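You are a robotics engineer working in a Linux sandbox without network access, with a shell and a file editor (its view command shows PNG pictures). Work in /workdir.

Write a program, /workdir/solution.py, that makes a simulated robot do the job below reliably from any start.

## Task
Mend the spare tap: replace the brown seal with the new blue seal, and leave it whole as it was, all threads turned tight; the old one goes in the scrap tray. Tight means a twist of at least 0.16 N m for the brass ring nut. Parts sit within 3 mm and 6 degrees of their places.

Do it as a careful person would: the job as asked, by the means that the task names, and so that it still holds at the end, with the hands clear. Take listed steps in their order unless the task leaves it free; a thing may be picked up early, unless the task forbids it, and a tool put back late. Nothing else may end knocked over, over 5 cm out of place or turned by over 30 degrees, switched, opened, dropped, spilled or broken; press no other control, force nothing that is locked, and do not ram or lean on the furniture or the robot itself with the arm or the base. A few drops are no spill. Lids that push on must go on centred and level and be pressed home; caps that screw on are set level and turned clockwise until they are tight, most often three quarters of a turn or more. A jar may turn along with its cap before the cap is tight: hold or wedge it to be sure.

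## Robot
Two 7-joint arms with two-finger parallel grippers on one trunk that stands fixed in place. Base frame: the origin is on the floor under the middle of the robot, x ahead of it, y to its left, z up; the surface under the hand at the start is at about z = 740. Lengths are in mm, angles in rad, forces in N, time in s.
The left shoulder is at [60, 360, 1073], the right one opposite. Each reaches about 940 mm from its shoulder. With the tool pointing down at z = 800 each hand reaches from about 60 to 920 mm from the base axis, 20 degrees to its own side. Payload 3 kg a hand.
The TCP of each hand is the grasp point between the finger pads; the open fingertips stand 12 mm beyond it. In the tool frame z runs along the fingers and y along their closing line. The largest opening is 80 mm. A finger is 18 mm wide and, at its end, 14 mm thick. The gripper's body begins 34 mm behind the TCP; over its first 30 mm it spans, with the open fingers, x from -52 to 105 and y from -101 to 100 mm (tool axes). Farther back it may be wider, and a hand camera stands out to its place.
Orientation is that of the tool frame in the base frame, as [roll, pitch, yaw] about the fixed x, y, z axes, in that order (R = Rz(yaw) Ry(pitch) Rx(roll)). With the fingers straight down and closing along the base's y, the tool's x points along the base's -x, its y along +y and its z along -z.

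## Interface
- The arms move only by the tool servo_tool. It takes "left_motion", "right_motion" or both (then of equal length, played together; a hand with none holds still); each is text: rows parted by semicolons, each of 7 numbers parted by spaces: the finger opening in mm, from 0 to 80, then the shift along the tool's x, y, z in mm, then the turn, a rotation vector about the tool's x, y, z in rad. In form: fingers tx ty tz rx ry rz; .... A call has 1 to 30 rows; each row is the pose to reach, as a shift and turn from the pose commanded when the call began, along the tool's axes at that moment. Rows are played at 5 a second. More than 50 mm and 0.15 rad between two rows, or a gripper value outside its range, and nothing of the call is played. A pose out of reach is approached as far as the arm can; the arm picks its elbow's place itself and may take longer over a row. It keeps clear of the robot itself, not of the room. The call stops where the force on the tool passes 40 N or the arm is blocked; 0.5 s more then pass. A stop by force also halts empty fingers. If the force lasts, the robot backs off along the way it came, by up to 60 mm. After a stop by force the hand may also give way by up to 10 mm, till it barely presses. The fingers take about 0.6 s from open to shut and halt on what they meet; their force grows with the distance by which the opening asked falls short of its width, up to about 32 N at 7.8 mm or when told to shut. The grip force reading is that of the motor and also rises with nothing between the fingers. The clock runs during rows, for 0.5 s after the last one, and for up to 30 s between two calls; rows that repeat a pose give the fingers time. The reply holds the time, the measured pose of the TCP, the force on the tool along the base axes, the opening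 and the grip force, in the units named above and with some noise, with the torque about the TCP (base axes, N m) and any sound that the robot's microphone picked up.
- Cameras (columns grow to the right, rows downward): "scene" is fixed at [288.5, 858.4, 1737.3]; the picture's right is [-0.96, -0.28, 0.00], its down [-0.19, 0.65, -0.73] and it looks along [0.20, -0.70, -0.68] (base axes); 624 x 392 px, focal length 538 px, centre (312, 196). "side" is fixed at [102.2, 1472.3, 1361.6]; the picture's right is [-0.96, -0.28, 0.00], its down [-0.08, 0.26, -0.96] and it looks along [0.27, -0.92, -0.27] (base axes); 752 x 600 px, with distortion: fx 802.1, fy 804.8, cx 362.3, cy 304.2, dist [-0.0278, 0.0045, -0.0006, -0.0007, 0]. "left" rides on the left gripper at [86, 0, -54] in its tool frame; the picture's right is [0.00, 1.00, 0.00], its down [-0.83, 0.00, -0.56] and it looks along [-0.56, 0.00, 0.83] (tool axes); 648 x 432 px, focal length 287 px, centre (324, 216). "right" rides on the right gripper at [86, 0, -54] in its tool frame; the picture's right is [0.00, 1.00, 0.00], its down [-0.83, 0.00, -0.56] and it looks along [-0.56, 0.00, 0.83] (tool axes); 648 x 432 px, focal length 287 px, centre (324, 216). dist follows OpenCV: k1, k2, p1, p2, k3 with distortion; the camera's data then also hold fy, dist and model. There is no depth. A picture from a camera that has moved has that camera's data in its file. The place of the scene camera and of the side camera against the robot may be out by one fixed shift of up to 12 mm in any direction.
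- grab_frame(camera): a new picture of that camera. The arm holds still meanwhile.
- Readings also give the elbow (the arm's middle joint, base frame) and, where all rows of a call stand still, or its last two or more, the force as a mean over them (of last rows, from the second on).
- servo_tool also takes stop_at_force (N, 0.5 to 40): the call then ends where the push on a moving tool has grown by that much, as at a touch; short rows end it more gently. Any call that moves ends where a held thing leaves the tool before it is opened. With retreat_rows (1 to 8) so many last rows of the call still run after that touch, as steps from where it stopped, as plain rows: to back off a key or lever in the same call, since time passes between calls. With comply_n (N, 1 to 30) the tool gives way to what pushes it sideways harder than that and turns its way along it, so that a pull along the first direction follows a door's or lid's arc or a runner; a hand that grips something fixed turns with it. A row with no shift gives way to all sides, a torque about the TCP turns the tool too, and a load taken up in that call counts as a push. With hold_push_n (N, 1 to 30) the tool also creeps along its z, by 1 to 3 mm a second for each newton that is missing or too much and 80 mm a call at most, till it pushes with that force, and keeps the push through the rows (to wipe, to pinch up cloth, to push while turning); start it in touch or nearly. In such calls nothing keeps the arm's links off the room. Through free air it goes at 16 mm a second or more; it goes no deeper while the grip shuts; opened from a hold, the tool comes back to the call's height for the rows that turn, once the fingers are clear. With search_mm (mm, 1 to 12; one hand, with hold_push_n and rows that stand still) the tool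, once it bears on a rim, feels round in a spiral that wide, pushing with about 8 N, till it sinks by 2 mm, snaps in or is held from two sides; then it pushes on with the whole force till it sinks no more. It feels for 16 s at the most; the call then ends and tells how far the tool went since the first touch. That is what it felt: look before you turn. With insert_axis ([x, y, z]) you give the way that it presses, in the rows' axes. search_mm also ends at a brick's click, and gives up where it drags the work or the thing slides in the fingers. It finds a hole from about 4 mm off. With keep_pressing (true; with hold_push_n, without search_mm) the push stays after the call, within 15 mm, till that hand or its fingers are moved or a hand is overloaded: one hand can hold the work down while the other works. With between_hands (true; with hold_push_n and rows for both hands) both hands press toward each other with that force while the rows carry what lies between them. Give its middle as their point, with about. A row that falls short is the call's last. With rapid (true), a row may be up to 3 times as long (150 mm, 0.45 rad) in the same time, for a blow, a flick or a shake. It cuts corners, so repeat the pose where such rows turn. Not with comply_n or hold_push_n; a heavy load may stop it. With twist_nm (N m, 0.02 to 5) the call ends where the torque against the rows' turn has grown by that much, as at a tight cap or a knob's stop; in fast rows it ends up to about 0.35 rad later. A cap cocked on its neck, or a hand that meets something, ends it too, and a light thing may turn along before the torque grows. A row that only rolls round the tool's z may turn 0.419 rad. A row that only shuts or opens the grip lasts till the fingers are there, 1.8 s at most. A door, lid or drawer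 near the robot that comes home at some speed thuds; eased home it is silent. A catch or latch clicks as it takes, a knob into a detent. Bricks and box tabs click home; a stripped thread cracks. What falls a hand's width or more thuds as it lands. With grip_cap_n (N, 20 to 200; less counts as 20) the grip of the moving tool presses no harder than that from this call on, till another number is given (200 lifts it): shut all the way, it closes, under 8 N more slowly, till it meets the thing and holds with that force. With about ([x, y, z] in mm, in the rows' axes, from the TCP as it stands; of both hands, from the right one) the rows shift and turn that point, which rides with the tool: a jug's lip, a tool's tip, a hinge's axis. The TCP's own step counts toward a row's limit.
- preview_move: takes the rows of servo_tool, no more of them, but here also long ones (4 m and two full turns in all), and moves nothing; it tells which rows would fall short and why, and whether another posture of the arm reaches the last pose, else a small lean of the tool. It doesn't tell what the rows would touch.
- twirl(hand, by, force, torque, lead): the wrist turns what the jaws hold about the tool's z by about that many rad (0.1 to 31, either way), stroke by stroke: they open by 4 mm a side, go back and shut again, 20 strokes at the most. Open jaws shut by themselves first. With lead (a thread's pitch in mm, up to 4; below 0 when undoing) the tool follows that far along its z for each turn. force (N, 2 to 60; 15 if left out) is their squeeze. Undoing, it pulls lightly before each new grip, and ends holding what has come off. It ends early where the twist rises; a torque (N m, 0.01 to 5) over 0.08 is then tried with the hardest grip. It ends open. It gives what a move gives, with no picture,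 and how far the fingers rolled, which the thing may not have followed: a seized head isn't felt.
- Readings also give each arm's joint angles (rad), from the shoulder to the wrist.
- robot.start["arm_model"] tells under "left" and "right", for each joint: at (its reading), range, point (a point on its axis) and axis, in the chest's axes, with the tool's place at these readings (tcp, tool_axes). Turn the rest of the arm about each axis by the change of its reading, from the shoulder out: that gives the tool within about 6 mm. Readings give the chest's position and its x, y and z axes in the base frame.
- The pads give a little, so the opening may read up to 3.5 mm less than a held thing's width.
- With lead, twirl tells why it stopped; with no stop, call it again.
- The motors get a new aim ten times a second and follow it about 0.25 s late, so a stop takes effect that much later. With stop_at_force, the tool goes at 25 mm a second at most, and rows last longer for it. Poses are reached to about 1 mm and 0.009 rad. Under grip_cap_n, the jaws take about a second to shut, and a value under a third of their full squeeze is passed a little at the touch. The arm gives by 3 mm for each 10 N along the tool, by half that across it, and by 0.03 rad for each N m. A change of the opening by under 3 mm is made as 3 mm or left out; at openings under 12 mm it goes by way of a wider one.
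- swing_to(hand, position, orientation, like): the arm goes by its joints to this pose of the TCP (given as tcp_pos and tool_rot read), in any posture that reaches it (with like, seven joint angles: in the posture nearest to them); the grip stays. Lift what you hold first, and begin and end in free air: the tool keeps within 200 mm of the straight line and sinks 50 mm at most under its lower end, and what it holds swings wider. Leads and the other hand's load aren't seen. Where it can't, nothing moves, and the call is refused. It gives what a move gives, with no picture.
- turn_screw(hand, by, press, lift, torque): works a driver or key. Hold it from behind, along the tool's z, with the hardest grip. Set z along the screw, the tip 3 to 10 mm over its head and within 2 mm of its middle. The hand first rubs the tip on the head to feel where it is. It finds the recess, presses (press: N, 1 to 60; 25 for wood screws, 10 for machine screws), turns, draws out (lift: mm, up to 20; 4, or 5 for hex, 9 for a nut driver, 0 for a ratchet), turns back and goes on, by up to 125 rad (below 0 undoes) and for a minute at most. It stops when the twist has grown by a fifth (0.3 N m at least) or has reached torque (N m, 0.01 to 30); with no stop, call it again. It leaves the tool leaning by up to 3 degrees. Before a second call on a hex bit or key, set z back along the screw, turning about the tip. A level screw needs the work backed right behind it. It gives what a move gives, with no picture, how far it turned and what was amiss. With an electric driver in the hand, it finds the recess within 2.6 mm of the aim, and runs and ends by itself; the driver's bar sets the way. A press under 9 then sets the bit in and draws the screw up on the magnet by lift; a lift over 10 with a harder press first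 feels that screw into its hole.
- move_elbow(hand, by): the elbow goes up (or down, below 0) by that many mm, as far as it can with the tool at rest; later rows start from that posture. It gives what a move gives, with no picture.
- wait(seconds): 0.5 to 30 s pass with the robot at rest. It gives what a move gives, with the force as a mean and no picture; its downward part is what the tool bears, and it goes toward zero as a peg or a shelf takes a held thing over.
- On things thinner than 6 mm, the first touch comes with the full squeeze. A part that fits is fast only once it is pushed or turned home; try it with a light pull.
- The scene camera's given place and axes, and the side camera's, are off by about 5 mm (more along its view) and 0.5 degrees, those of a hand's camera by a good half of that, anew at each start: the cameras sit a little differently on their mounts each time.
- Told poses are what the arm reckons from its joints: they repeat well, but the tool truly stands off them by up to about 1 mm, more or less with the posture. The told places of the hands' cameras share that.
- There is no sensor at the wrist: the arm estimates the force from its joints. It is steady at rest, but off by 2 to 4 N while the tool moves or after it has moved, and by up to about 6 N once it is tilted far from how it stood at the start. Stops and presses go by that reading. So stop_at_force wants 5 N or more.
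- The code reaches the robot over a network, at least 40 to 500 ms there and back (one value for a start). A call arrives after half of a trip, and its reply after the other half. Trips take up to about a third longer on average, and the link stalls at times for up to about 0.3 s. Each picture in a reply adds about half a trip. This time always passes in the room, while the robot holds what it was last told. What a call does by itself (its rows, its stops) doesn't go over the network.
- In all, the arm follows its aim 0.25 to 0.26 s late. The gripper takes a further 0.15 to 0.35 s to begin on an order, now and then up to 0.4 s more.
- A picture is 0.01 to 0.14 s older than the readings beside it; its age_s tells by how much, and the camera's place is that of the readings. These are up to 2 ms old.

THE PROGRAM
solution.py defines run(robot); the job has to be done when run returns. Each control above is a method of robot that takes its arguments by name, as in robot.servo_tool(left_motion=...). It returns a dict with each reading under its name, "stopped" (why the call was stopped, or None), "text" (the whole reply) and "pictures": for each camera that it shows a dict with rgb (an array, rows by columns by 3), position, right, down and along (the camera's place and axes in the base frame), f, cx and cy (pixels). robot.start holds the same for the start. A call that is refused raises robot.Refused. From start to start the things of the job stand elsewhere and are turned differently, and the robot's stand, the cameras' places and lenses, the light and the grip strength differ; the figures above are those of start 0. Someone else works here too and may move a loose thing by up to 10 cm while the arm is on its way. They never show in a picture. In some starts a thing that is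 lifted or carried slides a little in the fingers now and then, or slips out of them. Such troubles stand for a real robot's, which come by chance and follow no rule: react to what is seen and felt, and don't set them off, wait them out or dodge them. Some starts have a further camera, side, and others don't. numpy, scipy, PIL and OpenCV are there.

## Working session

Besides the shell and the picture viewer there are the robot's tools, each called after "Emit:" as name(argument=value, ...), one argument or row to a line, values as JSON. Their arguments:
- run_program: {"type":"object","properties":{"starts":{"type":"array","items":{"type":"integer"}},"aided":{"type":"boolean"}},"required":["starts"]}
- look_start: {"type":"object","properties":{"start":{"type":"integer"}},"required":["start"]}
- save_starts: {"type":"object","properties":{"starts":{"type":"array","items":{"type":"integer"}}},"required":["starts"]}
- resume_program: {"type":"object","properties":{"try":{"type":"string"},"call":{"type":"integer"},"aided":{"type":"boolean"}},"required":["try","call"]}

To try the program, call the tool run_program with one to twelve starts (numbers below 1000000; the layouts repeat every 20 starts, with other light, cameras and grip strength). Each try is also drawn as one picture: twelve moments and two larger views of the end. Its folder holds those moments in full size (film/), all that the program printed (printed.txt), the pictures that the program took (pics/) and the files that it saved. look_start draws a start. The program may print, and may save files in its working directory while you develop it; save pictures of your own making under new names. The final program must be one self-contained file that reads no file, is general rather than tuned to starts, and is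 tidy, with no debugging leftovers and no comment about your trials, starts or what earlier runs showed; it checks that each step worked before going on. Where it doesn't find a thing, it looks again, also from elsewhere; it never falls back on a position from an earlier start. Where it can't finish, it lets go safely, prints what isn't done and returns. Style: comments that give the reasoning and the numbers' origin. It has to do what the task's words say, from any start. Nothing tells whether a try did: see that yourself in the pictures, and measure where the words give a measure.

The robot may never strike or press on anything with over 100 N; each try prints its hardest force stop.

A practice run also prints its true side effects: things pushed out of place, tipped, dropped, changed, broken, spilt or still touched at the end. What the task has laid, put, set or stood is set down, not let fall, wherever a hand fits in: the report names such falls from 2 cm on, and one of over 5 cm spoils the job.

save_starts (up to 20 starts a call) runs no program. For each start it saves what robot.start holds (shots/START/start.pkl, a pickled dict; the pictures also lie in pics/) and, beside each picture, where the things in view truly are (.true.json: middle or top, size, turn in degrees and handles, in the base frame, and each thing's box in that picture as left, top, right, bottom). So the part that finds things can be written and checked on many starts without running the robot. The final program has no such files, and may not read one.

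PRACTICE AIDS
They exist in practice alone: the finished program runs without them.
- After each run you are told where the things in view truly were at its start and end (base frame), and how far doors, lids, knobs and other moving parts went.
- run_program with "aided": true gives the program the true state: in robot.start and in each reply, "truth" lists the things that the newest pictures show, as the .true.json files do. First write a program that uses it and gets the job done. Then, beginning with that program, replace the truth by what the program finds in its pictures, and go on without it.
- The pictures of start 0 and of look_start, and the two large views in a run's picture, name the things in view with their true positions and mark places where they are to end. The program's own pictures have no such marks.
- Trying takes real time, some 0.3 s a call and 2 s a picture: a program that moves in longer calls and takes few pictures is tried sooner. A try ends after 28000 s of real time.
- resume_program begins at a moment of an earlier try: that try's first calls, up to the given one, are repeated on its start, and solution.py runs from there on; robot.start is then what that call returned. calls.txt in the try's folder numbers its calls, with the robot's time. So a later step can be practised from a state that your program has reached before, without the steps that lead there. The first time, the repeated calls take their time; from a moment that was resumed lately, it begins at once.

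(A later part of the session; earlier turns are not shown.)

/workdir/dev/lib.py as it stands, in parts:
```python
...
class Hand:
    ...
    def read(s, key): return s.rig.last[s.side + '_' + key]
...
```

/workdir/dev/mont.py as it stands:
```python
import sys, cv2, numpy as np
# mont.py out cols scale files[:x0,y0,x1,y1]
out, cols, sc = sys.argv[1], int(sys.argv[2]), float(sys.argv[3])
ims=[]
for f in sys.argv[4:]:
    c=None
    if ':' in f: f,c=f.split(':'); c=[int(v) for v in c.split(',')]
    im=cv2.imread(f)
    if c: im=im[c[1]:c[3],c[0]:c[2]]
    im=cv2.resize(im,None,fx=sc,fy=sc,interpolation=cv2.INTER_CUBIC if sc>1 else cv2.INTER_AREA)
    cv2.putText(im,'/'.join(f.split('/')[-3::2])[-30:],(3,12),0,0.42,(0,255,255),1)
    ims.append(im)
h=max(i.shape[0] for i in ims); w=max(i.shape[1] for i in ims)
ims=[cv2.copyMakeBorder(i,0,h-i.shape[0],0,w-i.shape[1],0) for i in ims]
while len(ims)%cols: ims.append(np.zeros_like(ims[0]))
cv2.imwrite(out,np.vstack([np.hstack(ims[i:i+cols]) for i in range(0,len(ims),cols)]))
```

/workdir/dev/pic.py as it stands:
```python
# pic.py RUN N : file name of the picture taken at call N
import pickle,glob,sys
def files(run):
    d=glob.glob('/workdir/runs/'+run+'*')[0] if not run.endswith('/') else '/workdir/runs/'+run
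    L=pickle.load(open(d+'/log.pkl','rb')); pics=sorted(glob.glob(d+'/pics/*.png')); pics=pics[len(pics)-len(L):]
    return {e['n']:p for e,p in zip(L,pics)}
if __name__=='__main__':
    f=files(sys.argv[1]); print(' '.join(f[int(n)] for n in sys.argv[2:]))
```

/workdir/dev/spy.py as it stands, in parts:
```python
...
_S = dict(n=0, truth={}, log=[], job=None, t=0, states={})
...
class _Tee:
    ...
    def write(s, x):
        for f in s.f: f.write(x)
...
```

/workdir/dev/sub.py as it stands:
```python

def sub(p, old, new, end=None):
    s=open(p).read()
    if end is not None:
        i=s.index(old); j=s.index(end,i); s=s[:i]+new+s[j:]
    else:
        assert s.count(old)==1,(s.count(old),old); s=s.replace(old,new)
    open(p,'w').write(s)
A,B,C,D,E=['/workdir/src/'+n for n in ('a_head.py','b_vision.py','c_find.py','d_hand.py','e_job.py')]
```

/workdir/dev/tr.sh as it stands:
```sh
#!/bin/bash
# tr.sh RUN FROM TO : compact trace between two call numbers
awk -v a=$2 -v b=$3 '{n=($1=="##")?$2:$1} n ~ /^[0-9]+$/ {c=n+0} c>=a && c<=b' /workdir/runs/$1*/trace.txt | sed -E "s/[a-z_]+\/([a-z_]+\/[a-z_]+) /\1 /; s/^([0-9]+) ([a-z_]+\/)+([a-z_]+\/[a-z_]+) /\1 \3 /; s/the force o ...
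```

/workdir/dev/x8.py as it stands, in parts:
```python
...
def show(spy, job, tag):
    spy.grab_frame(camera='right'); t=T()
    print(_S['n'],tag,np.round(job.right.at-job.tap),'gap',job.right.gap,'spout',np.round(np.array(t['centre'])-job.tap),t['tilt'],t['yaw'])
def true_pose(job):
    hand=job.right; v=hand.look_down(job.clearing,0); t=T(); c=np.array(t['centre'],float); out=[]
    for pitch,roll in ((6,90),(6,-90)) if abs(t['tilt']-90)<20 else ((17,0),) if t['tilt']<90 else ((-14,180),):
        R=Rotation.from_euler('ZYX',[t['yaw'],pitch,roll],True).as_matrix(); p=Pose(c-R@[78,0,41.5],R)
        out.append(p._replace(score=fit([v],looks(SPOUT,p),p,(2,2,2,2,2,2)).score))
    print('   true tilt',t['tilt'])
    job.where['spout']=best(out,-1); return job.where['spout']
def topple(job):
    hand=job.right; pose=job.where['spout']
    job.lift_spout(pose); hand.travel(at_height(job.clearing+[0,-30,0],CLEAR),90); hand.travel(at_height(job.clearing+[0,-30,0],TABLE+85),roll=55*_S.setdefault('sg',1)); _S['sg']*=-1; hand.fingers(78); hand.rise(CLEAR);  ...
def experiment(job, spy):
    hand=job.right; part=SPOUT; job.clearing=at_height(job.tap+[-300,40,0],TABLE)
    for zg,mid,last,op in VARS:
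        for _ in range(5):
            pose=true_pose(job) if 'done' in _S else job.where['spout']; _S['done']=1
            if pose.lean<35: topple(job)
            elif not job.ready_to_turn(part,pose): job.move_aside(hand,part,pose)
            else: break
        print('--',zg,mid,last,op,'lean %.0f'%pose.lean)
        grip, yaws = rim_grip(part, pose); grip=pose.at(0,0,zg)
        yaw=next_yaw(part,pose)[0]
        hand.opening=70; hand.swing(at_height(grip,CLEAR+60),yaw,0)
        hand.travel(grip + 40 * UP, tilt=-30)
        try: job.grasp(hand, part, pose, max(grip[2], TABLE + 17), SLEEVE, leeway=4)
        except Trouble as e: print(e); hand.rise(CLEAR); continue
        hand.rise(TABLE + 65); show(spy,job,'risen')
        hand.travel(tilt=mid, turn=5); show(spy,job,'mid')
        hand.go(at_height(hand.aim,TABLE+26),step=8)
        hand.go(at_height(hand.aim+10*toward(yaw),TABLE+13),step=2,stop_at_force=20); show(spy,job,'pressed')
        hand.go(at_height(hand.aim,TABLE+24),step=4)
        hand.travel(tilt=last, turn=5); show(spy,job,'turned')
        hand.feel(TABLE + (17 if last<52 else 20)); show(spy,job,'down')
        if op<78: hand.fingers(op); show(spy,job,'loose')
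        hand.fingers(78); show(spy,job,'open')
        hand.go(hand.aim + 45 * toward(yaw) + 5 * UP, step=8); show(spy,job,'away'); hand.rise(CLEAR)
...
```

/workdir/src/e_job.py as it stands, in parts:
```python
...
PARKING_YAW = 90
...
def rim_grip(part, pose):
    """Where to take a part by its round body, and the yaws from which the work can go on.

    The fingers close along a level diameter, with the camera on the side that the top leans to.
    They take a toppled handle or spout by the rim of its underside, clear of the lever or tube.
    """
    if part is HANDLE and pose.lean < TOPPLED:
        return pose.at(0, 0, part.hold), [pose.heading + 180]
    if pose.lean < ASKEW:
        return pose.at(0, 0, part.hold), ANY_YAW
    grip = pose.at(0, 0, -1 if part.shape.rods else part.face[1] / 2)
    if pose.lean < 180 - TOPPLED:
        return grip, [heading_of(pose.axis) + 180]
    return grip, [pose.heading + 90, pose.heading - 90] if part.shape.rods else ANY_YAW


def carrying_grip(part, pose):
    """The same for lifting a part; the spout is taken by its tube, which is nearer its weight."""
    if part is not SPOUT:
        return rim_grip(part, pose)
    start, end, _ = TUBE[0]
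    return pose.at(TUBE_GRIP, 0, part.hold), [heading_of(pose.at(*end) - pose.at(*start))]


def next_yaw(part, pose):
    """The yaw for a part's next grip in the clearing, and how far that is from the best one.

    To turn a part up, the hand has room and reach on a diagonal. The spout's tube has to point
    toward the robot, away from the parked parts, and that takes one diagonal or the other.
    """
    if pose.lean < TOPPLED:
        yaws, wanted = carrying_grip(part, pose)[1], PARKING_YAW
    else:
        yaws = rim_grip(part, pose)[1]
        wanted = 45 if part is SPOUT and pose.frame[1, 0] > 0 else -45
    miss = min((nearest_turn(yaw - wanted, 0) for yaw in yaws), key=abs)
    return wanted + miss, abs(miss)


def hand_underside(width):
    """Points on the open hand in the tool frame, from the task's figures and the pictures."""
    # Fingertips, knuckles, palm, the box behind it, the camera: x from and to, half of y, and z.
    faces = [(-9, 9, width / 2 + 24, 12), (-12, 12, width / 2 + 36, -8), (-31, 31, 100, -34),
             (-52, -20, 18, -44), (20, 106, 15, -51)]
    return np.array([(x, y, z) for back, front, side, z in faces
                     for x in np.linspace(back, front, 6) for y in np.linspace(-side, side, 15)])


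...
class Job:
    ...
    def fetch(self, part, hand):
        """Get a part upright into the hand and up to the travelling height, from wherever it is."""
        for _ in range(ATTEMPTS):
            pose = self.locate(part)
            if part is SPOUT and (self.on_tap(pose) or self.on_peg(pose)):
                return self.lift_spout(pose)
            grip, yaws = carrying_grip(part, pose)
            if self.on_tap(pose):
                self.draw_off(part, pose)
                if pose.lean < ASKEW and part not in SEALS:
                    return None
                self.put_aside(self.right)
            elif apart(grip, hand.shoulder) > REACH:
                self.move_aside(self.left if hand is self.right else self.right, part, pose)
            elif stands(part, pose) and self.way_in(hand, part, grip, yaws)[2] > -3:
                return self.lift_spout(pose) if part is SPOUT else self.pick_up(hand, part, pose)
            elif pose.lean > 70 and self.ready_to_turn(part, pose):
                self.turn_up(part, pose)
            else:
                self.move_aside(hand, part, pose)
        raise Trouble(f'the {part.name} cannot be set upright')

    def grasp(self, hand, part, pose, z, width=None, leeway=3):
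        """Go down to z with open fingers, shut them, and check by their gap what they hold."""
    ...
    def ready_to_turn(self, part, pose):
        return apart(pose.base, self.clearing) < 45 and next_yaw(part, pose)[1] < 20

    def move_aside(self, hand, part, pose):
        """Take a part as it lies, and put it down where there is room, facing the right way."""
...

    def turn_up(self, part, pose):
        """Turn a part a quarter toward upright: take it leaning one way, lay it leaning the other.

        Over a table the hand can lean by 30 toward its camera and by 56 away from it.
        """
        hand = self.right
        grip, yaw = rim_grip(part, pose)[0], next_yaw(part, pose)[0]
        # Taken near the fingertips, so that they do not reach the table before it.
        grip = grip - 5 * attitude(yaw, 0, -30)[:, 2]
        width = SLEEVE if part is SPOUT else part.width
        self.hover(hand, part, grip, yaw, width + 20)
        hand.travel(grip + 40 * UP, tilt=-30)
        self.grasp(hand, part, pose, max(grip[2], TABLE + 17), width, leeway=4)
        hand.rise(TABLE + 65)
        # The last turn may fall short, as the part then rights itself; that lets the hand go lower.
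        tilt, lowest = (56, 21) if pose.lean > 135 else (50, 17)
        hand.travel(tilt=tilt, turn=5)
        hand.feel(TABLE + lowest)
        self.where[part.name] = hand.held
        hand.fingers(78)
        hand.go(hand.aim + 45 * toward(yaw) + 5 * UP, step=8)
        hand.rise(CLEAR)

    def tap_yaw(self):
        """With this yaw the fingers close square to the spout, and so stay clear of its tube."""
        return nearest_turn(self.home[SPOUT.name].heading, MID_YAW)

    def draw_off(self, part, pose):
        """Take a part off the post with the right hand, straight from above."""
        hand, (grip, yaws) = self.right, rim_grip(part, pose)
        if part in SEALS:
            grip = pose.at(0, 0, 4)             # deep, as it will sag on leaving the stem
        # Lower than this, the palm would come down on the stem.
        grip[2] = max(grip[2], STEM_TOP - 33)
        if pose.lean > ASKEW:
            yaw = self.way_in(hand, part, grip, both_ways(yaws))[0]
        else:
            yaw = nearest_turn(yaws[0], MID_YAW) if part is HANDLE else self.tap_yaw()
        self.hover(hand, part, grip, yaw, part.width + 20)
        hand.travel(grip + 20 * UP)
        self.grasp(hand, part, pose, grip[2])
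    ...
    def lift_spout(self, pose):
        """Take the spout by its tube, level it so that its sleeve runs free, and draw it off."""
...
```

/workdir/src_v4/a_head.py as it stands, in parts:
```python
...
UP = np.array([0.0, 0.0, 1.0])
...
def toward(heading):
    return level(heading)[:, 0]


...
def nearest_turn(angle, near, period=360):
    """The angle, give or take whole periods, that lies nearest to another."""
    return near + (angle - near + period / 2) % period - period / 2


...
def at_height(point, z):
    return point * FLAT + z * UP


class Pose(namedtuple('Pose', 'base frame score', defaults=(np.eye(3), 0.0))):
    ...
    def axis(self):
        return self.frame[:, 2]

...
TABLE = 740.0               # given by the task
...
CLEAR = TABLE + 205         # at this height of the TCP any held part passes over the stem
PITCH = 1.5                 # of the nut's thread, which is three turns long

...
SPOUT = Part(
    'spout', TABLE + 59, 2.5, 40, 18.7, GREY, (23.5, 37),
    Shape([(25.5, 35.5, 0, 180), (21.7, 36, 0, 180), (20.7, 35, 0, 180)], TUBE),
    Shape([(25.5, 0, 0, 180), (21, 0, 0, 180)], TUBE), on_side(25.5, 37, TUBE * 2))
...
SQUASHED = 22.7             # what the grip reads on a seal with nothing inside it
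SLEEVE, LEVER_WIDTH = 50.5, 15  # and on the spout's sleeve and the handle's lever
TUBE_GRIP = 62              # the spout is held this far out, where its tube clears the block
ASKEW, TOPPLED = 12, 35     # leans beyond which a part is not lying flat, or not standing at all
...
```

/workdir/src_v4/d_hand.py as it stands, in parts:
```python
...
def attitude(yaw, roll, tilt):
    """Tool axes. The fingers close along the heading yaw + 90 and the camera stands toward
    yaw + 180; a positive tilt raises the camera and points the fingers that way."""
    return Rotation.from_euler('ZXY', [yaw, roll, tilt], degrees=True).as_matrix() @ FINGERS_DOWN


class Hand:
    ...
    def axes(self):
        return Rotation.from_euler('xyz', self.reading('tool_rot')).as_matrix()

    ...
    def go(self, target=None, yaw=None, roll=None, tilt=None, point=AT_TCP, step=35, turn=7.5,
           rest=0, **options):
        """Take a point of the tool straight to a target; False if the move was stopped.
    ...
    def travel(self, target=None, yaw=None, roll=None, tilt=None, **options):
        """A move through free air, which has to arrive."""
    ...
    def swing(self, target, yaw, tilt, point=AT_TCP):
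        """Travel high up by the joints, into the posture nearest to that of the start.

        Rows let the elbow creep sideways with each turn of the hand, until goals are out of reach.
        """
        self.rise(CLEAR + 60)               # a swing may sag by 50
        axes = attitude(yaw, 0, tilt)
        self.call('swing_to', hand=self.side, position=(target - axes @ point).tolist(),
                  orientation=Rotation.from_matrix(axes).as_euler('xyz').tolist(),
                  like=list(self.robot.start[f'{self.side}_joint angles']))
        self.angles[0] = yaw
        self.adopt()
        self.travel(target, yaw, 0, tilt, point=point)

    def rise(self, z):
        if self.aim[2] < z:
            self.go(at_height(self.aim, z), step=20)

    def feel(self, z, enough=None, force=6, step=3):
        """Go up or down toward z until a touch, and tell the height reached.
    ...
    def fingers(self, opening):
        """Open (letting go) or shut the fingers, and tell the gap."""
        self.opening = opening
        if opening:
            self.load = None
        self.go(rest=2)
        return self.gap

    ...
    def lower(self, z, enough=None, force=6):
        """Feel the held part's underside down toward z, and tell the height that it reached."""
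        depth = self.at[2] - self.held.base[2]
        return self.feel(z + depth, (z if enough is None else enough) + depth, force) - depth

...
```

```bash
cd /workdir && dev/tr.sh 076 236 270 200; python dev/mont.py /tmp/m.png 3 0.8 $(python dev/pic.py 076 245 247 250 255 257 259)
```

```text
236 look_down/view PIC right
 true tilt 90
-- 4 25 55 78 lean 90
237 swing/rise r t498 [-300.2 40.2 1004.6] [0. 0. 21.9] F [0. -0.1 0.2] gap 70.3 E-1,-149,1315 
238 experiment/swing r t500 [-304.8 33.6 1004.8] [40.9 -0.2 0.2] F [-1.1 1.3 0.8] gap 70.3 E-13,-310,1386 {'position': [380.19388463919245, -116.94265218256412, 1005.0], 'orientation': [-3.14159265358
239 swing/travel r t501 [-305. 33.3 1004.8] [40.9 -0.1 -0.3] F [-1. 1.5 0.4] gap 70.3 E-15,-311,1386 
240 experiment/travel r t504 [-304.6 33.1 804.3] [41.3 0. -30.1] F [-0.6 0.6 1.1] gap 70.3 E-19,-114,1273 
241 grasp/feel r t508 [-304.5 34.2 767.9] [41.3 0.1 -30.1] F [-1.4 1.4 3. ] gap 70.3 E-18,-87,1236 {f8} r14 TOUCH 
242 grasp/feel r t509 [-304.8 34. 767.9] [41.3 0.1 -30. ] F [-1.1 2.3 3.7] gap 70.3 E-18,-87,1236 {f8} r2 TOUCH 
243 grasp/fingers r t511 [-304.8 33.7 768. ] [41.3 0.1 -30.2] F [-1. 1.7 2.7] gap 50.5 E-18,-87,1236 
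244 experiment/rise r t513 [-304.6 33.7 804.6] [41.2 0.1 -30.2] F [-1.7 2.2 -1.1] gap 49.8 E-24,-112,1268 
245 experiment/show PIC right
245 risen [-305. 34. 805.] gap 49.8 spout [-378. 70. 774.] 110 127.0
246 experiment/travel r t516 [-304.3 33.1 805.7] [41.1 0.1 24.7] F [-0.4 0. -0.5] gap 49.8 E47,-88,1254 
247 experiment/show PIC right
247 mid [-304. 33. 806.] gap 49.8 spout [-386. 62. 813.] 55 138.0
248 experiment r t518 [-304.2 34. 766. ] [41.1 0.1 24.7] F [0. 1.3 -0.2] gap 49.8 E59,-74,1231 
249 experiment r t521 [-295.3 41.8 757.9] [40.9 0.2 25.1] F [-1.3 1.9 14.4] gap 50.0 E68,-69,1222 {f20} 
250 experiment/show PIC right
250 pressed [-295. 42. 758.] gap 50.0 spout [-373. 74. 780.] 35 140.0
251 experiment r t523 [-296.3 40.9 764. ] [41. 0.1 24.6] F [-1.1 -0.3 -2.6] gap 49.8 E66,-71,1227 
252 experiment/travel r t525 [-296.9 41. 764.4] [41.1 0.2 55. ] F [0.7 -2.3 -1.9] gap 49.8 E135,-56,1163 
253 experiment/show PIC right
253 turned [-297. 41. 764.] gap 49.8 spout [-363. 84. 801.] 5 142.0
254 experiment/feel r t527 [-296.9 40.6 760. ] [41.1 0.2 55. ] F [0.4 -2.3 -1. ] gap 49.8 E135,-54,1161 {f6} 
255 experiment/show PIC right
255 down [-297. 41. 760.] gap 49.8 spout [-363. 83. 797.] 5 142.0
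256 experiment/fingers r t529 [-297. 40.7 760.1] [41.1 0.2 55. ] F [0.8 -1.4 1.5] gap 77.8 E135,-55,1162 
257 experiment/show PIC right
257 open [-297. 41. 760.] gap 77.8 spout [-389. 78. 756.] 90 132.0
258 experiment r t531 [-263.4 70.1 765.3] [41.1 0.1 55. ] F [0.2 -1.1 2.1] gap 77.8 E163,-59,1146 
259 experiment/show PIC right
259 away [-263. 70. 765.] gap 77.8 spout [-389. 78. 756.] 90 132.0
260 experiment/rise r t534 [-263.3 69.1 945.4] [41.1 0.2 54.7] F [0.3 0.6 0.2] gap 77.8 E130,-87,1238 
261 look_down/travel r t537 [-299.7 39.2 990.3] [0.2 0.6 21.8] F [0. 0.4 0.6] gap 77.8 E0,-137,1305 
262 look_down/view PIC right
 true tilt 90
-- 4 25 55 54 lean 90
263 swing/rise r t538 [-300.6 39.6 1004.5] [0.1 0.2 22. ] F [-0.7 0. -0.8] gap 69.9 E-2,-142,1307 
264 experiment/swing r t542 [-309. 45.5 1005.2] [42. 0.1 -0.1] F [-1. -0.6 1.3] gap 69.9 E25,-361,1397 {'position': [375.7742039884271, -104.55535869016124, 1005.0], 'orientation': [3.1415926535897927
265 swing/travel r t543 [-309. 45.4 1005.3] [42. 0.1 0. ] F [-0.9 -0.6 1.1] gap 69.9 E25,-361,1397 
266 experiment/travel r t546 [-309.4 45. 803.6] [41.7 0. -30.2] F [-4.3 1.4 2.9] gap 69.9 E-50,-107,1248 
267 grasp/feel r t550 [-309.8 44.8 768.2] [41.7 0.1 -29.9] F [-0.8 2.1 2.4] gap 69.9 E-46,-86,1215 {f8} r14 TOUCH 
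268 grasp/feel r t552 [-310. 44.7 768.2] [41.7 0.1 -29.9] F [-0.9 2.8 2.4] gap 69.9 E-46,-86,1215 {f8} r2 TOUCH 
the fingers met something on their way to the spout
269 experiment/rise r t554 [-310.1 45.9 944.3] [41.7 0.1 -29.9] F [-2.6 1.6 0.6] gap 69.9 E-94,-218,1323 
270 look_down/travel r t557 [-300.5 40.5 989.7] [0.1 -0.3 21.8] F [-0.6 0.8 -0.5] gap 69.9 E10,-168,1332 
```

View /tmp/m.png

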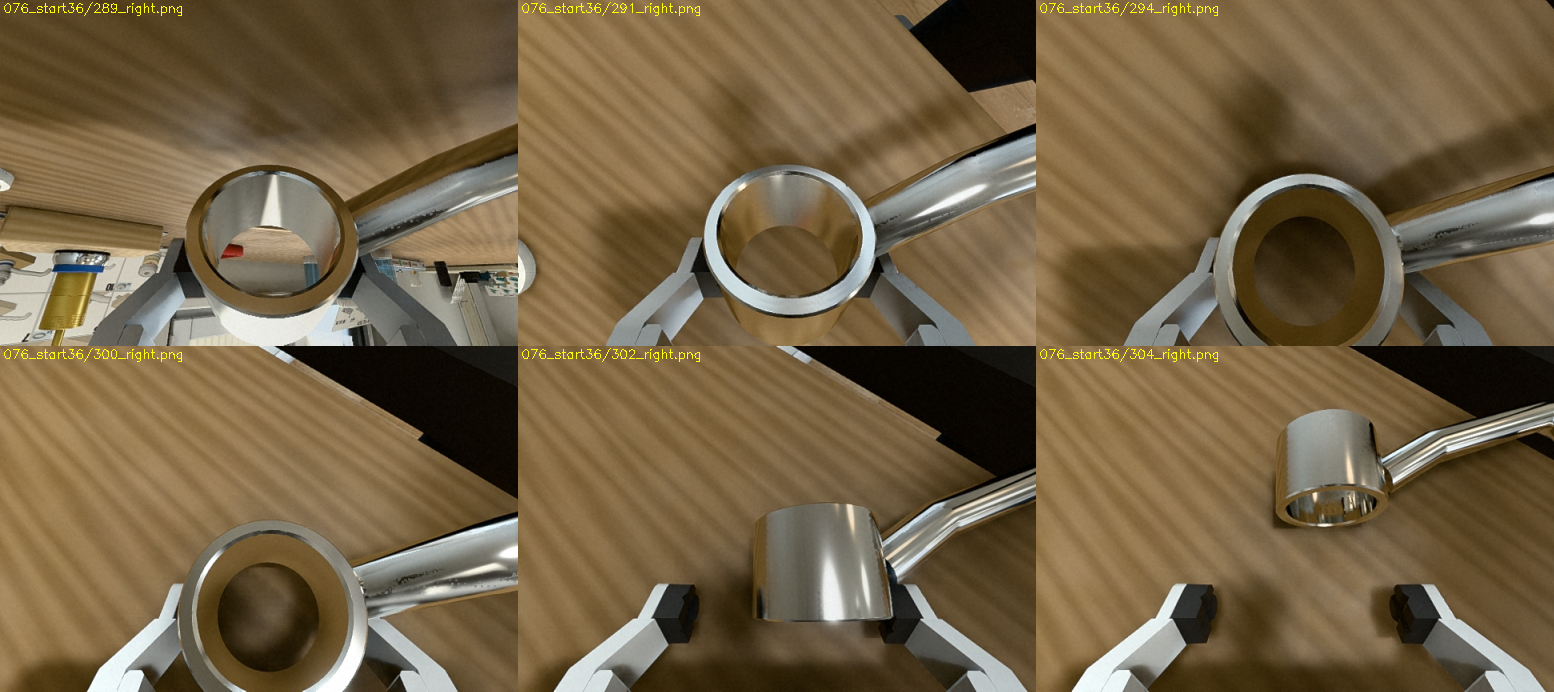

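```bash
cd /workdir && python - <<'E'
exec(open('dev/sub.py').read())
sub(E,"def next_yaw(part, pose):",'''def next_yaw(part, pose):
    """The yaw for a part's next grip in the clearing, and how far that is from the best one.

    To turn a part up, the hand has room and reach on the diagonal. The spout's tube then points
    toward the robot, away from the parked parts.
    """
    yaws, wanted = carrying_grip(part, pose)[1], PARKING_YAW
    if pose.lean > TOPPLED:
        yaws, wanted = [yaws[0] + 180] if part is SPOUT else yaws, -45
    miss = min((nearest_turn(yaw - wanted, 0) for yaw in yaws), key=abs)
    return wanted + miss, abs(miss)


''',"def hand_underside")
s=open('dev/x8.py').read()
s=s[:s.index("    for zg,mid")]+'''    for r0,r1,cage,drag in VARS:
        for _ in range(5):
            pose=true_pose(job) if 'done' in _S else job.where['spout']; _S['done']=1
            if pose.lean<35: topple(job)
            elif not job.ready_to_turn(part,pose): job.move_aside(hand,part,pose)
            else: break
        print('--',r0,r1,cage,drag,'lean %.0f'%pose.lean)
        yaw=next_yaw(part,pose)[0]; side=np.copysign(1,pose.axis@toward(yaw+90))
        grip=carrying_grip(part,pose)[0]-5*attitude(yaw,-r0*side,0)[:,2]
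        hand.opening=36; hand.swing(at_height(grip,CLEAR+60),yaw,0)
        hand.travel(grip + 40 * UP, roll=-r0*side)
        try: job.grasp(hand, part, pose, max(grip[2], TABLE + 24), leeway=4)
        except Trouble as e: print(e); hand.rise(CLEAR); continue
        show(spy,job,'grasped')
        hand.rise(TABLE + 60); hand.travel(roll=r1*side, turn=5); show(spy,job,'turned')
        hand.feel(TABLE + 33); show(spy,job,'down')
        hand.fingers(cage); show(spy,job,'loose')
        if drag: hand.go(hand.aim - side*drag * toward(yaw+90), step=3); show(spy,job,'dragged')
        hand.fingers(40); hand.go(hand.aim-40*attitude(*hand.angles)[:,2],step=10); show(spy,job,'away'); hand.rise(CLEAR)
    true_pose(job)
VARS=[(20,35,23,15),(20,35,23,15),(20,35,40,0),(20,35,23,25)]
'''
open('dev/x10.py','w').write(s)
E
python dev/mk.py 066_start36 "put on the spout" dev/x10.py
```

```text
call 204 put on the spout
```

Emit:
resume_program(
  try="066_start36",
  call=204,
  aided=true,
)

```text
start 36: the program ran to its end; ended at 473 s after 24 calls; force stops 0; side effects: none; picture: runs/077_start36/film.png
truly, at the start (base frame, mm): foot gasket middle [685.0, -150.0, 777.0], turned -90.0 degrees; foot flange middle [685.0, -150.0, 785.0], turned -90.0 degrees; blue seal middle [501.0, -16.0, 756.0], turned -73.0 degrees; swivel spout middle [621.0, -105.0, 839.0], turned 145.0 degrees; slip ring middle [685.0, -150.0, 840.0], turned -90.0 degrees; dome cover middle [685.0, -150.0, 856.0], turned -90.0 degrees; chrome handle middle [685.0, -187.0, 887.0], turned -90.0 degrees; brown seal middle [685.0, -150.0, 795.0], turned -90.0 degrees; scrap top [755.0, 60.0, 744.0], turned -90.0 degrees; swan neck spout middle [675.0, 329.0, 810.0], turned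 -90.0 degrees; clear housing middle [565.0, 430.0, 804.0], turned -90.0 degrees; clear housing middle [665.0, 430.0, 804.0], turned -90.0 degrees; blue knob middle [575.0, 340.0, 753.0], turned -90.0 degrees; ring rest middle [480.0, 51.0, 746.0], turned -73.0 degrees
truly, at the end (base frame, mm): foot gasket middle [685.0, -150.0, 777.0], turned -90.0 degrees; foot flange middle [685.0, -150.0, 785.0], turned -90.0 degrees; blue seal middle [685.0, -150.0, 795.0], turned 106.0 degrees; swivel spout middle [283.0, -85.0, 749.0], turned 29.0 degrees; slip ring middle [539.0, -244.0, 744.0], turned -138.0 degrees; valve cartridge middle [685.0, -150.0, 853.0], turned -90.0 degrees; brass ring nut middle [535.0, -320.0, 748.0], turned -105.0 degrees; dome cover middle [536.0, -394.0, 752.0], turned -146.0 degrees; chrome handle middle [535.0, -508.0, 758.0], turned -90.0 degrees; brown seal middle [756.0, 67.0, 748.0], turned -88.0 degrees; scrap top [755.0, 60.0, 744.0], turned -90.0 degrees; clear housing middle [565.0, 430.0, 804.0], turned -90.0 degrees; ring rest middle [484.0, 52.0, 746.0], turned -72.0 degrees; clear housing middle [665.0, 430.0, 804.0], turned -90.0 degrees; blue knob middle [575.0, 340.0, 753.0], turned -90.0 degrees; swan neck spout middle [675.0, 329.0, 810.0], turned -90.0 degrees
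   true tilt 89
Traceback (most recent call last):
  File "solution.py", line 1768, in run
    else: _resume(spy)
          ~~~~~~~^^^^^
  File "solution.py", line 1775, in _resume
    if 'experiment' in globals(): return experiment(job, spy)
                                         ~~~~~~~~~~^^^^^^^^^^
  File "solution.py", line 1800, in experiment
    elif not job.ready_to_turn(part,pose): job.move_aside(hand,part,pose)
                                           ~~~~~~~~~~~~~~^^^^^^^^^^^^^^^^
  File "solution.py", line 1242, in move_aside
    self.put_aside(hand)
    ~~~~~~~~~~~~~~^^^^^^
  File "solution.py", line 1247, in put_aside
    hand.rise(CLEAR)
    ~~~~~~~~~^^^^^^^
  File "solution.py", line 814, in rise
    self.go(at_height(self.aim, z), step=20)
    ~~~~~~~^^^^^^^^^^^^^^^^^^^^^^^^^^^^^^^^^
  File "solution.py", line 773, in go
    stopped = self.play(rows + rows[-1:] * rest, **options)
  File "solution.py", line 748, in play
    return self.call('servo_tool', **{f'{self.side}_motion': text}, **options)
           ~~~~~~~~~^^^^^^^^^^^^^^^^^^^^^^^^^^^^^^^^^^^^^^^^^^^^^^^^^^^^^^^^^^
  File "solution.py", line 743, in call
    raise slip
<run_path>.Slip: the spout slipped out of the fingers
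t=473 calls=228
```

```bash
cd /workdir && dev/tr.sh 077 215 230 200 | head -18; python dev/mont.py /tmp/m.png 2 1 $(python dev/pic.py 077 221) runs/077_start36/film.png:660,600,1260,1000
```

```text
215 topple/travel r t447 [-300.1 9.9 944.4] [90.2 0.1 -2. ] F [-2. -0.7 -1.9] gap 18.8 E-16,-246,1369 
216 topple/travel r t449 [-300.4 10.7 824.6] [90. 55. -2.] F [1.3 1.1 -1.2] gap 18.8 E317,-414,1266 
217 topple/fingers r t451 [-300.4 10.6 824.7] [89.9 54.8 -1.9] F [2.2 0.7 0.9] gap 77.8 E317,-414,1266 
218 topple/rise r t453 [-300.5 10. 944.7] [89.8 54.7 -1.9] F [0.7 -0.9 -0.2] gap 77.8 E252,-408,1332 
219 topple/travel r t456 [-300.3 9.8 944.7] [90. -0.3 -1.7] F [-1.4 0.3 0.1] gap 77.8 E-29,-226,1357 
220 look_down/travel r t459 [-300. 39.8 989.7] [-0.1 -0. 22.1] F [-0.4 -0.4 -0.9] gap 77.8 E4,-151,1317 
221 look_down/view PIC right
 true tilt 89
222 hover/travel r t462 [-399. 49.9 945.2] [50.3 -0. 0. ] F [-0.1 1.6 1.4] gap 38.9 E-151,-231,1285 
223 move_aside/travel r t463 [-398.7 49.8 945. ] [50.2 0.1 0.1] F [-0.3 1.2 1.2] gap 38.9 E-149,-229,1286 
224 move_aside/travel r t464 [-399. 51.4 799. ] [50.2 0.1 0.2] F [-0.8 0.9 1.4] gap 38.9 E-73,-149,1283 
225 grasp/feel r t468 [-398.7 50.9 759.4] [50.1 0.1 0.1] F [-0.4 1. 2.2] gap 38.9 E-63,-118,1256 {f8} 
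226 grasp/fingers r t470 [-398.7 50.8 759.4] [50.1 0.1 0.1] F [-0.4 0.8 2. ] gap 19.6 E-63,-118,1256 
227 put_aside/rise r t472 [-399.3 50.3 882.2] [50.2 0.1 -0.1] F [-1.6 0.7 0.3] gap 0.0 E-114,-208,1304 r7 the held thing left the tool; the commanded pose is now the measure 
228 rise/fingers r t473 [-399.3 50.4 881.9] [50.2 0.1 0.1] F [-1.8 0.3 0.1] gap 0.0 E-114,-208,1304 
Traceback (most recent call last):
 File "solution.py", line 1768, in run
 else: _resume(spy)
```

View /tmp/m.png

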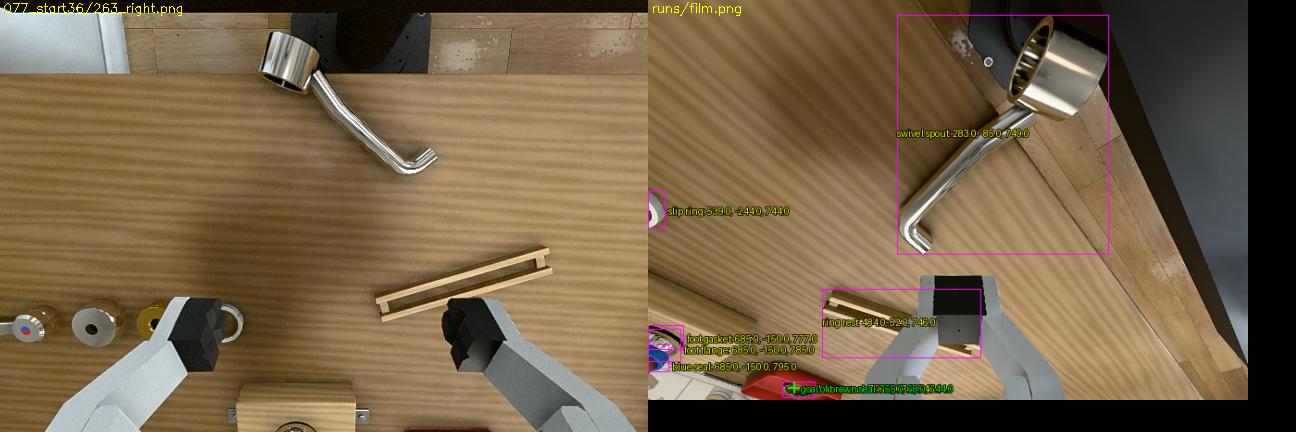

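```bash
cd /workdir && python - <<'E'
s=open('dev/x10.py').read()
i=s.index("def topple"); j=s.index("def experiment")
s=s[:i]+'''def topple(job):
    hand=job.right; pose=job.where['spout']; p=job.clearing+[-20,10,0]; r=58*_S.setdefault('sg',1); _S['sg']*=-1
    job.lift_spout(pose); hand.travel(at_height(p,CLEAR),135); hand.travel(yaw=135); hand.travel(at_height(p,TABLE+72),roll=r); hand.fingers(40); hand.rise(CLEAR); hand.travel(roll=0)
'''+s[j:]
s=s.replace("def experiment(job, spy):","def experiment(job, spy):\n  for _ in range(4):\n    try: return exp(job,spy)\n    except Trouble as e: print(e); job.right.load=None; job.right.fingers(70); job.right.rise(CLEAR)\ndef exp(job, spy):").replace("for r0,r1,cage,drag in VARS:","while VARS:\n        r0,r1,cage,drag=VARS[0]").replace("        print('--',r0","        VARS.pop(0); print('--',r0")
open('dev/x10.py','w').write(s)
E
python dev/mk.py 066_start36 "put on the spout" dev/x10.py
```

```text
call 204 put on the spout
```

Emit:
resume_program(
  try="066_start36",
  call=204,
  aided=true,
)

```text
start 36: the program ran to its end; ended at 842 s after 211 calls; force stops 0; side effects: none; picture: runs/078_start36/film.png
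truly, at the start (base frame, mm): foot gasket middle [685.0, -150.0, 777.0], turned -90.0 degrees; foot flange middle [685.0, -150.0, 785.0], turned -90.0 degrees; blue seal middle [501.0, -16.0, 756.0], turned -73.0 degrees; swivel spout middle [621.0, -105.0, 839.0], turned 145.0 degrees; slip ring middle [685.0, -150.0, 840.0], turned -90.0 degrees; dome cover middle [685.0, -150.0, 856.0], turned -90.0 degrees; chrome handle middle [685.0, -187.0, 887.0], turned -90.0 degrees; brown seal middle [685.0, -150.0, 795.0], turned -90.0 degrees; scrap top [755.0, 60.0, 744.0], turned -90.0 degrees; swan neck spout middle [675.0, 329.0, 810.0], turned -90.0 degrees; clear housing middle [565.0, 430.0, 804.0], turned -90.0 degrees; clear housing middle [665.0, 430.0, 804.0], turned -90.0 degrees; blue knob middle [575.0, 340.0, 753.0], turned -90.0 degrees; ring rest middle [480.0, 51.0, 746.0], turned -73.0 degrees
truly, at the end (base frame, mm): foot gasket middle [685.0, -150.0, 777.0], turned -90.0 degrees; foot flange middle [685.0, -150.0, 785.0], turned -90.0 degrees; blue seal middle [685.0, -150.0, 795.0], turned 106.0 degrees; swivel spout middle [328.0, -52.0, 765.0], turned 143.0 degrees; slip ring middle [539.0, -244.0, 744.0], turned -138.0 degrees; valve cartridge middle [685.0, -150.0, 853.0], turned -90.0 degrees; brass ring nut middle [535.0, -320.0, 748.0], turned -105.0 degrees; dome cover middle [536.0, -394.0, 752.0], turned -146.0 degrees; chrome handle middle [535.0, -508.0, 758.0], turned -90.0 degrees; brown seal middle [756.0, 67.0, 748.0], turned -88.0 degrees; scrap top [755.0, 60.0, 744.0], turned -90.0 degrees; ring rest middle [484.0, 52.0, 746.0], turned -72.0 degrees; clear housing middle [565.0, 430.0, 804.0], turned -90.0 degrees;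 clear housing middle [665.0, 430.0, 804.0], turned -90.0 degrees; blue knob middle [575.0, 340.0, 753.0], turned -90.0 degrees; swan neck spout middle [675.0, 329.0, 810.0], turned -90.0 degrees
   true tilt 90
   true tilt 90
-- 20 35 23 15 lean 90
244 grasped [-364.   78.  764.] gap 19.5 spout [-367.   92.  758.] 90 106.0
247 turned [-364.   77.  801.] gap 19.5 spout [-374.   87.  791.] 42 121.0
250 down [-364.   78.  774.] gap 19.5 spout [-373.   88.  766.] 40 116.0
252 loose [-364.   78.  774.] gap 23.4 spout [-373.   88.  766.] 40 116.0
254 dragged [-353.   88.  774.] gap 23.4 spout [-361.   96.  765.] 17 126.0
257 away [-335.  102.  807.] gap 40.5 spout [-361.   96.  765.] 17 126.0
   true tilt 17
the right hand cannot reach its goal
   true tilt 166
-- 20 35 23 15 lean 166
282 grasped [-315.   64.  764.] gap 18.9 spout [-329.   72.  760.] 166 142.0
285 turned [-315.   64.  800.] gap 18.9 spout [-326.   76.  795.] 125 152.0
287 down [-314.   65.  773.] gap 18.9 spout [-326.   76.  768.] 124 152.0
289 loose [-314.   65.  774.] gap 23.0 spout [-322.   81.  763.] 134 152.0
291 dragged [-325.   53.  773.] gap 23.0 spout [-333.   69.  758.] 90 152.0
294 away [-341.   36.  805.] gap 39.9 spout [-333.   69.  758.] 90 152.0
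   true tilt 90
   true tilt 90
-- 20 35 40 0 lean 90
319 grasped [-338.  103.  765.] gap 19.5 spout [-353.  106.  758.] 89 164.0
322 turned [-337.  104.  801.] gap 19.5 spout [-347.  113.  791.] 42 149.0
325 down [-337.  104.  774.] gap 19.5 spout [-348.  112.  766.] 39 154.0
327 loose [-337.  104.  774.] gap 40.5 spout [-353.  103.  765.] 20 147.0
330 away [-352.   86.  807.] gap 40.5 spout [-358.   97.  765.] 17 144.0
   true tilt 17
the spout slipped out of the fingers
   true tilt 17
the right hand cannot reach its goal
   true tilt 17
   true tilt 90
   true tilt 90
-- 20 35 23 25 lean 90
399 grasped [-337.  102.  764.] gap 19.5 spout [-353.  106.  758.] 90 164.0
402 turned [-336.  103.  800.] gap 19.5 spout [-347.  113.  790.] 43 149.0
404 down [-337.  102.  773.] gap 19.5 spout [-348.  111.  766.] 40 154.0
406 loose [-337.  102.  773.] gap 23.4 spout [-348.  111.  766.] 40 154.0
408 dragged [-353.   84.  773.] gap 23.7 spout [-359.   96.  765.] 18 141.0
411 away [-369.   67.  806.] gap 39.6 spout [-357.   98.  765.] 17 143.0
the right hand cannot reach its goal
t=842 calls=415
```

```bash
cd /workdir && grep -B4 "cannot reach" runs/078_start36/trace.txt | sed -E "s/[a-z_]+\/([a-z_]+\/[a-z_]+) /\1 /" | cut -c1-200; grep -B6 "slipped" runs/078_start36/trace.txt | cut -c1-200
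```

```text
268 experiment/exp/lift_spout/rise r t550 [-347.1   75.3  945.5] [125.9   0.1  -2.2] F [-0.1  0.2 -4.4] Tz 0.0 gap 18.8 E165,-457,1366   
269 experiment/topple/travel r t551 [-319.5   49.5  944.8] [135.    0.2  -2.5] F [-1.9  1.9 -1.8] Tz -0.08 gap 18.8 E168,-474,1359   
270 experiment/topple/travel r t552 [-319.7   49.7  944.9] [135.    0.1  -2.4] F [-1.9  1.6 -1.8] Tz -0.08 gap 18.8 E168,-474,1360   
271 experiment/topple/travel r t555 [-320.3   49.9  826.9] [134.6 -51.5  -2.4] F [-0.3  1.5 -1.4] Tz 0.13 gap 18.8 E180,-657,1011   
the right hand cannot reach its goal
--
354 experiment/exp/lift_spout/rise r t718 [-313.9  105.7  945. ] [138.8   0.1  -2.2] F [-1.2 -0.6 -1.7] Tz -0.08 gap 18.8 E4,-232,1368   
355 experiment/topple/travel r t719 [-319.9   49.9  944.4] [135.1  -0.2  -2.2] F [ 0.8  0.3 -1.5] Tz 0.09 gap 18.6 E-35,-227,1356   
356 experiment/topple/travel r t720 [-320.    50.   944.8] [135.1  -0.2  -2.2] F [ 0.6  0.1 -1.7] Tz 0.11 gap 18.6 E-35,-227,1356   
357 experiment/topple/travel r t722 [-318.9   49.4  825.6] [134.9 -51.7  -2.4] F [-2.2  1.2 -0.3] Tz 0.24 gap 18.6 E-63,-121,1260   
the right hand cannot reach its goal
--
411 exp/show PIC right
411 away [-369.   67.  806.] gap 39.6 spout [-357.   98.  765.] 17 143.0
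412 exp/rise r t837 [-368.2   66.4  897.1] [-42.2  35.    0.3] F [-1.5  2.1 -0.5] Tz 0.0 gap 39.6 E-139,-216,1288   
413 experiment/exp/look_down/travel r t839 [-299.4   40.4  942.4] [ 0.1  0.  22.3] F [ 0.   0.3 -1.4] Tz -0.07 gap 39.6 E39,-181,1345   
the right hand cannot reach its goal
337 experiment/exp/topple/lift_spout/grasp/feel r t684 [-346.1   88.5  769.2] [144.2   0.3  15. ] F [0.8 1.2 2.6] Tz 0.1 gap 45.4 E1,-115,1280 {'stop_at_force': 8}  
338 experiment/exp/topple/lift_spout/grasp/fingers r t686 [-346.1   88.6  769.4] [144.3   0.2  15. ] F [0.2 1.6 2.4] Tz 0.07 gap 18.8 E2,-116,1281   
339 experiment/exp/topple/lift_spout r t687 [-339.3   82.9  793.5] [144.1  -0.2  -2. ] F [-2.5  1.4 -3.3] Tz 0.02 gap 18.8 E65,-159,1331   
340 experiment/exp/topple/lift_spout r t689 [-339.2   83.2  832.8] [144.1  -0.1  -1.9] F [-1.2  0.3 -3.8] Tz -0.07 gap 18.8 E54,-195,1356   
341 experiment/exp/topple/lift_spout/rise r t691 [-339.3   83.5  929.1] [144.   -0.1  -2. ] F [-0.3 -0.3 -1. ] Tz 0.07 gap 0.0 E-14,-243,1369  r6 the held thing left the tool; the commanded pose is no
342 experiment/exp/topple/lift_spout/rise/fingers r t692 [-339.3   83.5  929.1] [144.    0.1  -2.1] F [-0.2 -0.1 -0.4] Tz 0.17 gap 0.0 E-14,-243,1369   
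the spout slipped out of the fingers
```

```bash
cd /workdir && python - <<'E'
exec(open('dev/sub.py').read())
sub(E,"    def turn_up(self, part, pose):",'''    def turn_up(self, part, pose):
        """Turn a part a quarter toward upright: take it leaning one way, lay it leaning the other.

        Over a table the hand can lean by 30 toward its camera and by 56 away from it.
        """
        hand, yaw = self.right, next_yaw(part, pose)[0]
        # Taken near the fingertips, so that they do not reach the table before it.
        grip = rim_grip(part, pose)[0] - 5 * attitude(yaw, 0, -30)[:, 2]
        hand.opening = part.width + 20
        hand.swing(grip, yaw, 0)
        hand.travel(grip + 40 * UP, tilt=-30)
        self.grasp(hand, part, pose, max(grip[2], TABLE + 17), leeway=4)
        hand.rise(TABLE + 65)
        # The last turn may fall short, as the part then rights itself; that lets the hand go lower.
        tilt, lowest = (56, 21) if pose.lean > 135 else (50, 17)
        hand.travel(tilt=tilt, turn=5)
        hand.feel(TABLE + lowest)
        self.where[part.name] = hand.held
        hand.fingers(78)
        hand.go(hand.aim + 45 * toward(yaw) + 5 * UP, step=8)
        hand.rise(CLEAR)

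    def roll_up(self, pose):
        """The same for the spout, which is rolled by its tube. Sideways the hand leans by only 55
        in all, so the loosened fingers then nudge the tube over the tipping point."""
        hand, yaw = self.right, next_yaw(SPOUT, pose)[0]
        way = np.copysign(1, pose.axis @ toward(yaw + 90))
        grip = carrying_grip(SPOUT, pose)[0] - 5 * attitude(yaw, -20 * way, 0)[:, 2]
        hand.opening = 36
        hand.swing(grip, yaw, 0)
        hand.travel(grip + 40 * UP, roll=-20 * way)
        self.grasp(hand, SPOUT, pose, max(grip[2], TABLE + 24), leeway=4)
        hand.rise(TABLE + 60)
        hand.travel(roll=35 * way, turn=5)
        hand.feel(TABLE + 33)
        self.where[SPOUT.name] = hand.held
        hand.fingers(SPOUT.width + 4)
        hand.go(hand.aim - 15 * way * toward(yaw + 90), step=3)
        hand.fingers(45)
        hand.go(hand.aim - 40 * hand.axes[:, 2], step=10)
        hand.travel(at_height(hand.aim, CLEAR), roll=0)

''',"    def tap_yaw")
sub(E,"hand.swing(grip, yaw, 0)\n        hand.travel(grip + 40 * UP, tilt","hand.swing(at_height(grip, HIGH), yaw, 0)\n        hand.travel(grip + 40 * UP, tilt")
sub(E,"hand.swing(grip, yaw, 0)\n        hand.travel(grip + 40 * UP, roll","hand.swing(at_height(grip, HIGH), yaw, 0)\n        hand.travel(grip + 40 * UP, roll")
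sub(D,"self.rise(CLEAR + 60)               # a swing may sag by 50","self.rise(HIGH)")
sub(A,"PITCH = 1.5 ","HIGH = CLEAR + 60           # for swings by the joints, which may sag by 50\nPITCH = 1.5 ")
sub(E,"""                self.turn_up(part, pose)
""","""                self.roll_up(pose) if part is SPOUT else self.turn_up(part, pose)
""")
sub(A,"SLEEVE, LEVER_WIDTH = 50.5, 15  # and on the spout's sleeve and the handle's lever","LEVER_WIDTH = 15            # and on the handle's lever")
sub(E,"They take a toppled handle or spout by the rim of its underside, clear of the lever or tube.","They take a toppled handle by the rim of its underside, clear of the lever.")
E
grep -n "overhang\|SLEEVE" src/*.py; cat dev/x4.py dev/x5.py | head -70
```

```text
src/c_find.py:148:def overhang(part):
src/c_find.py:163:    box = sight_box(view, place, 25 + 1.3 * overhang(part))

def experiment(job, robot):
    hand = job.right; hand.adopt()
    def T():
        hand.view(); t = [v for k, v in _S['truth'].items() if 'blue seal' in k][0]
        return np.array(t['centre'], float), t['tilt']
    print(hand.reading('elbow'), hand.reading('joint angles'))
    print(hand.call('move_elbow', hand='right', by=300), hand.reading('elbow'), hand.reading('joint angles'), hand.at - hand.aim)
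    hand.opening = 70
    hand.travel(np.array([579., 0, 900]), 15, 0, 0)
    c, _ = T()
    out = {}
    for rep in range(3):
      for hold in (14, 13, 11.5):
        for opening in (40, 36, 32):
            hand.travel(at_height(c, 770), 15); hand.feel(740 + hold, force=6); z = hand.at[2]
            hand.opening = opening; hand.go(rest=2); Fz = hand.reading('force')[2]
            hand.go(hand.aim + 30 * UP, step=20); c1, t1 = T(); off = hand.at[2] - c1[2] + 4
            out.setdefault((hold, opening), []).append('z%.1f F%.0f %s' % (z - 740, Fz, 'MISS' if c1[2] < 750 else '%.0f' % off))
            hand.adopt(); hand.go(at_height(hand.aim, 756), step=15); hand.fingers(70); hand.rise(800); c, _ = T()
    for k, v in out.items(): print(k, v)

def experiment(job, robot):
    # drop each part somewhere, take the overviews, and keep the pictures for offline work
    rng = np.random.default_rng(int(np.asarray(robot.start['pictures']['right']['rgb']).sum()))
    hand = job.right
    job.attempt('find the tap', job.survey)
    def drop(part):
        if part is OLD_SEAL:
            h = job.left; job.lift_old_seal(); h.travel(at_height(job.tap + [rng.uniform(-100, 60), rng.uniform(60, 160), 0], CLEAR), tilt=20)
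        else:
            h = hand; job.fetch(part, hand)
            h.travel(at_height(job.tap + [rng.uniform(-200, 0), rng.uniform(-330, -30), 0], CLEAR - rng.uniform(0, 40)), rng.uniform(60, 150))
        job.where[part.name] = h.held
        h.fingers(min(h.gap + 6, 80) if part is not OLD_SEAL else 56); h.fingers(76); job.lost.add(part.name)
        job.clear_away(job.left)
        for o in OVERVIEWS: job.overview(o)
        try: job.locate(part)
        except Trouble as t: print(t)
    for part in (HANDLE, DOME, NUT, SLIP_RING, SPOUT, OLD_SEAL):
        job.attempt(part.name, lambda: drop(part))
```

```bash
cd /workdir && python dev/mk.py spy
```

```text
(no output)
```

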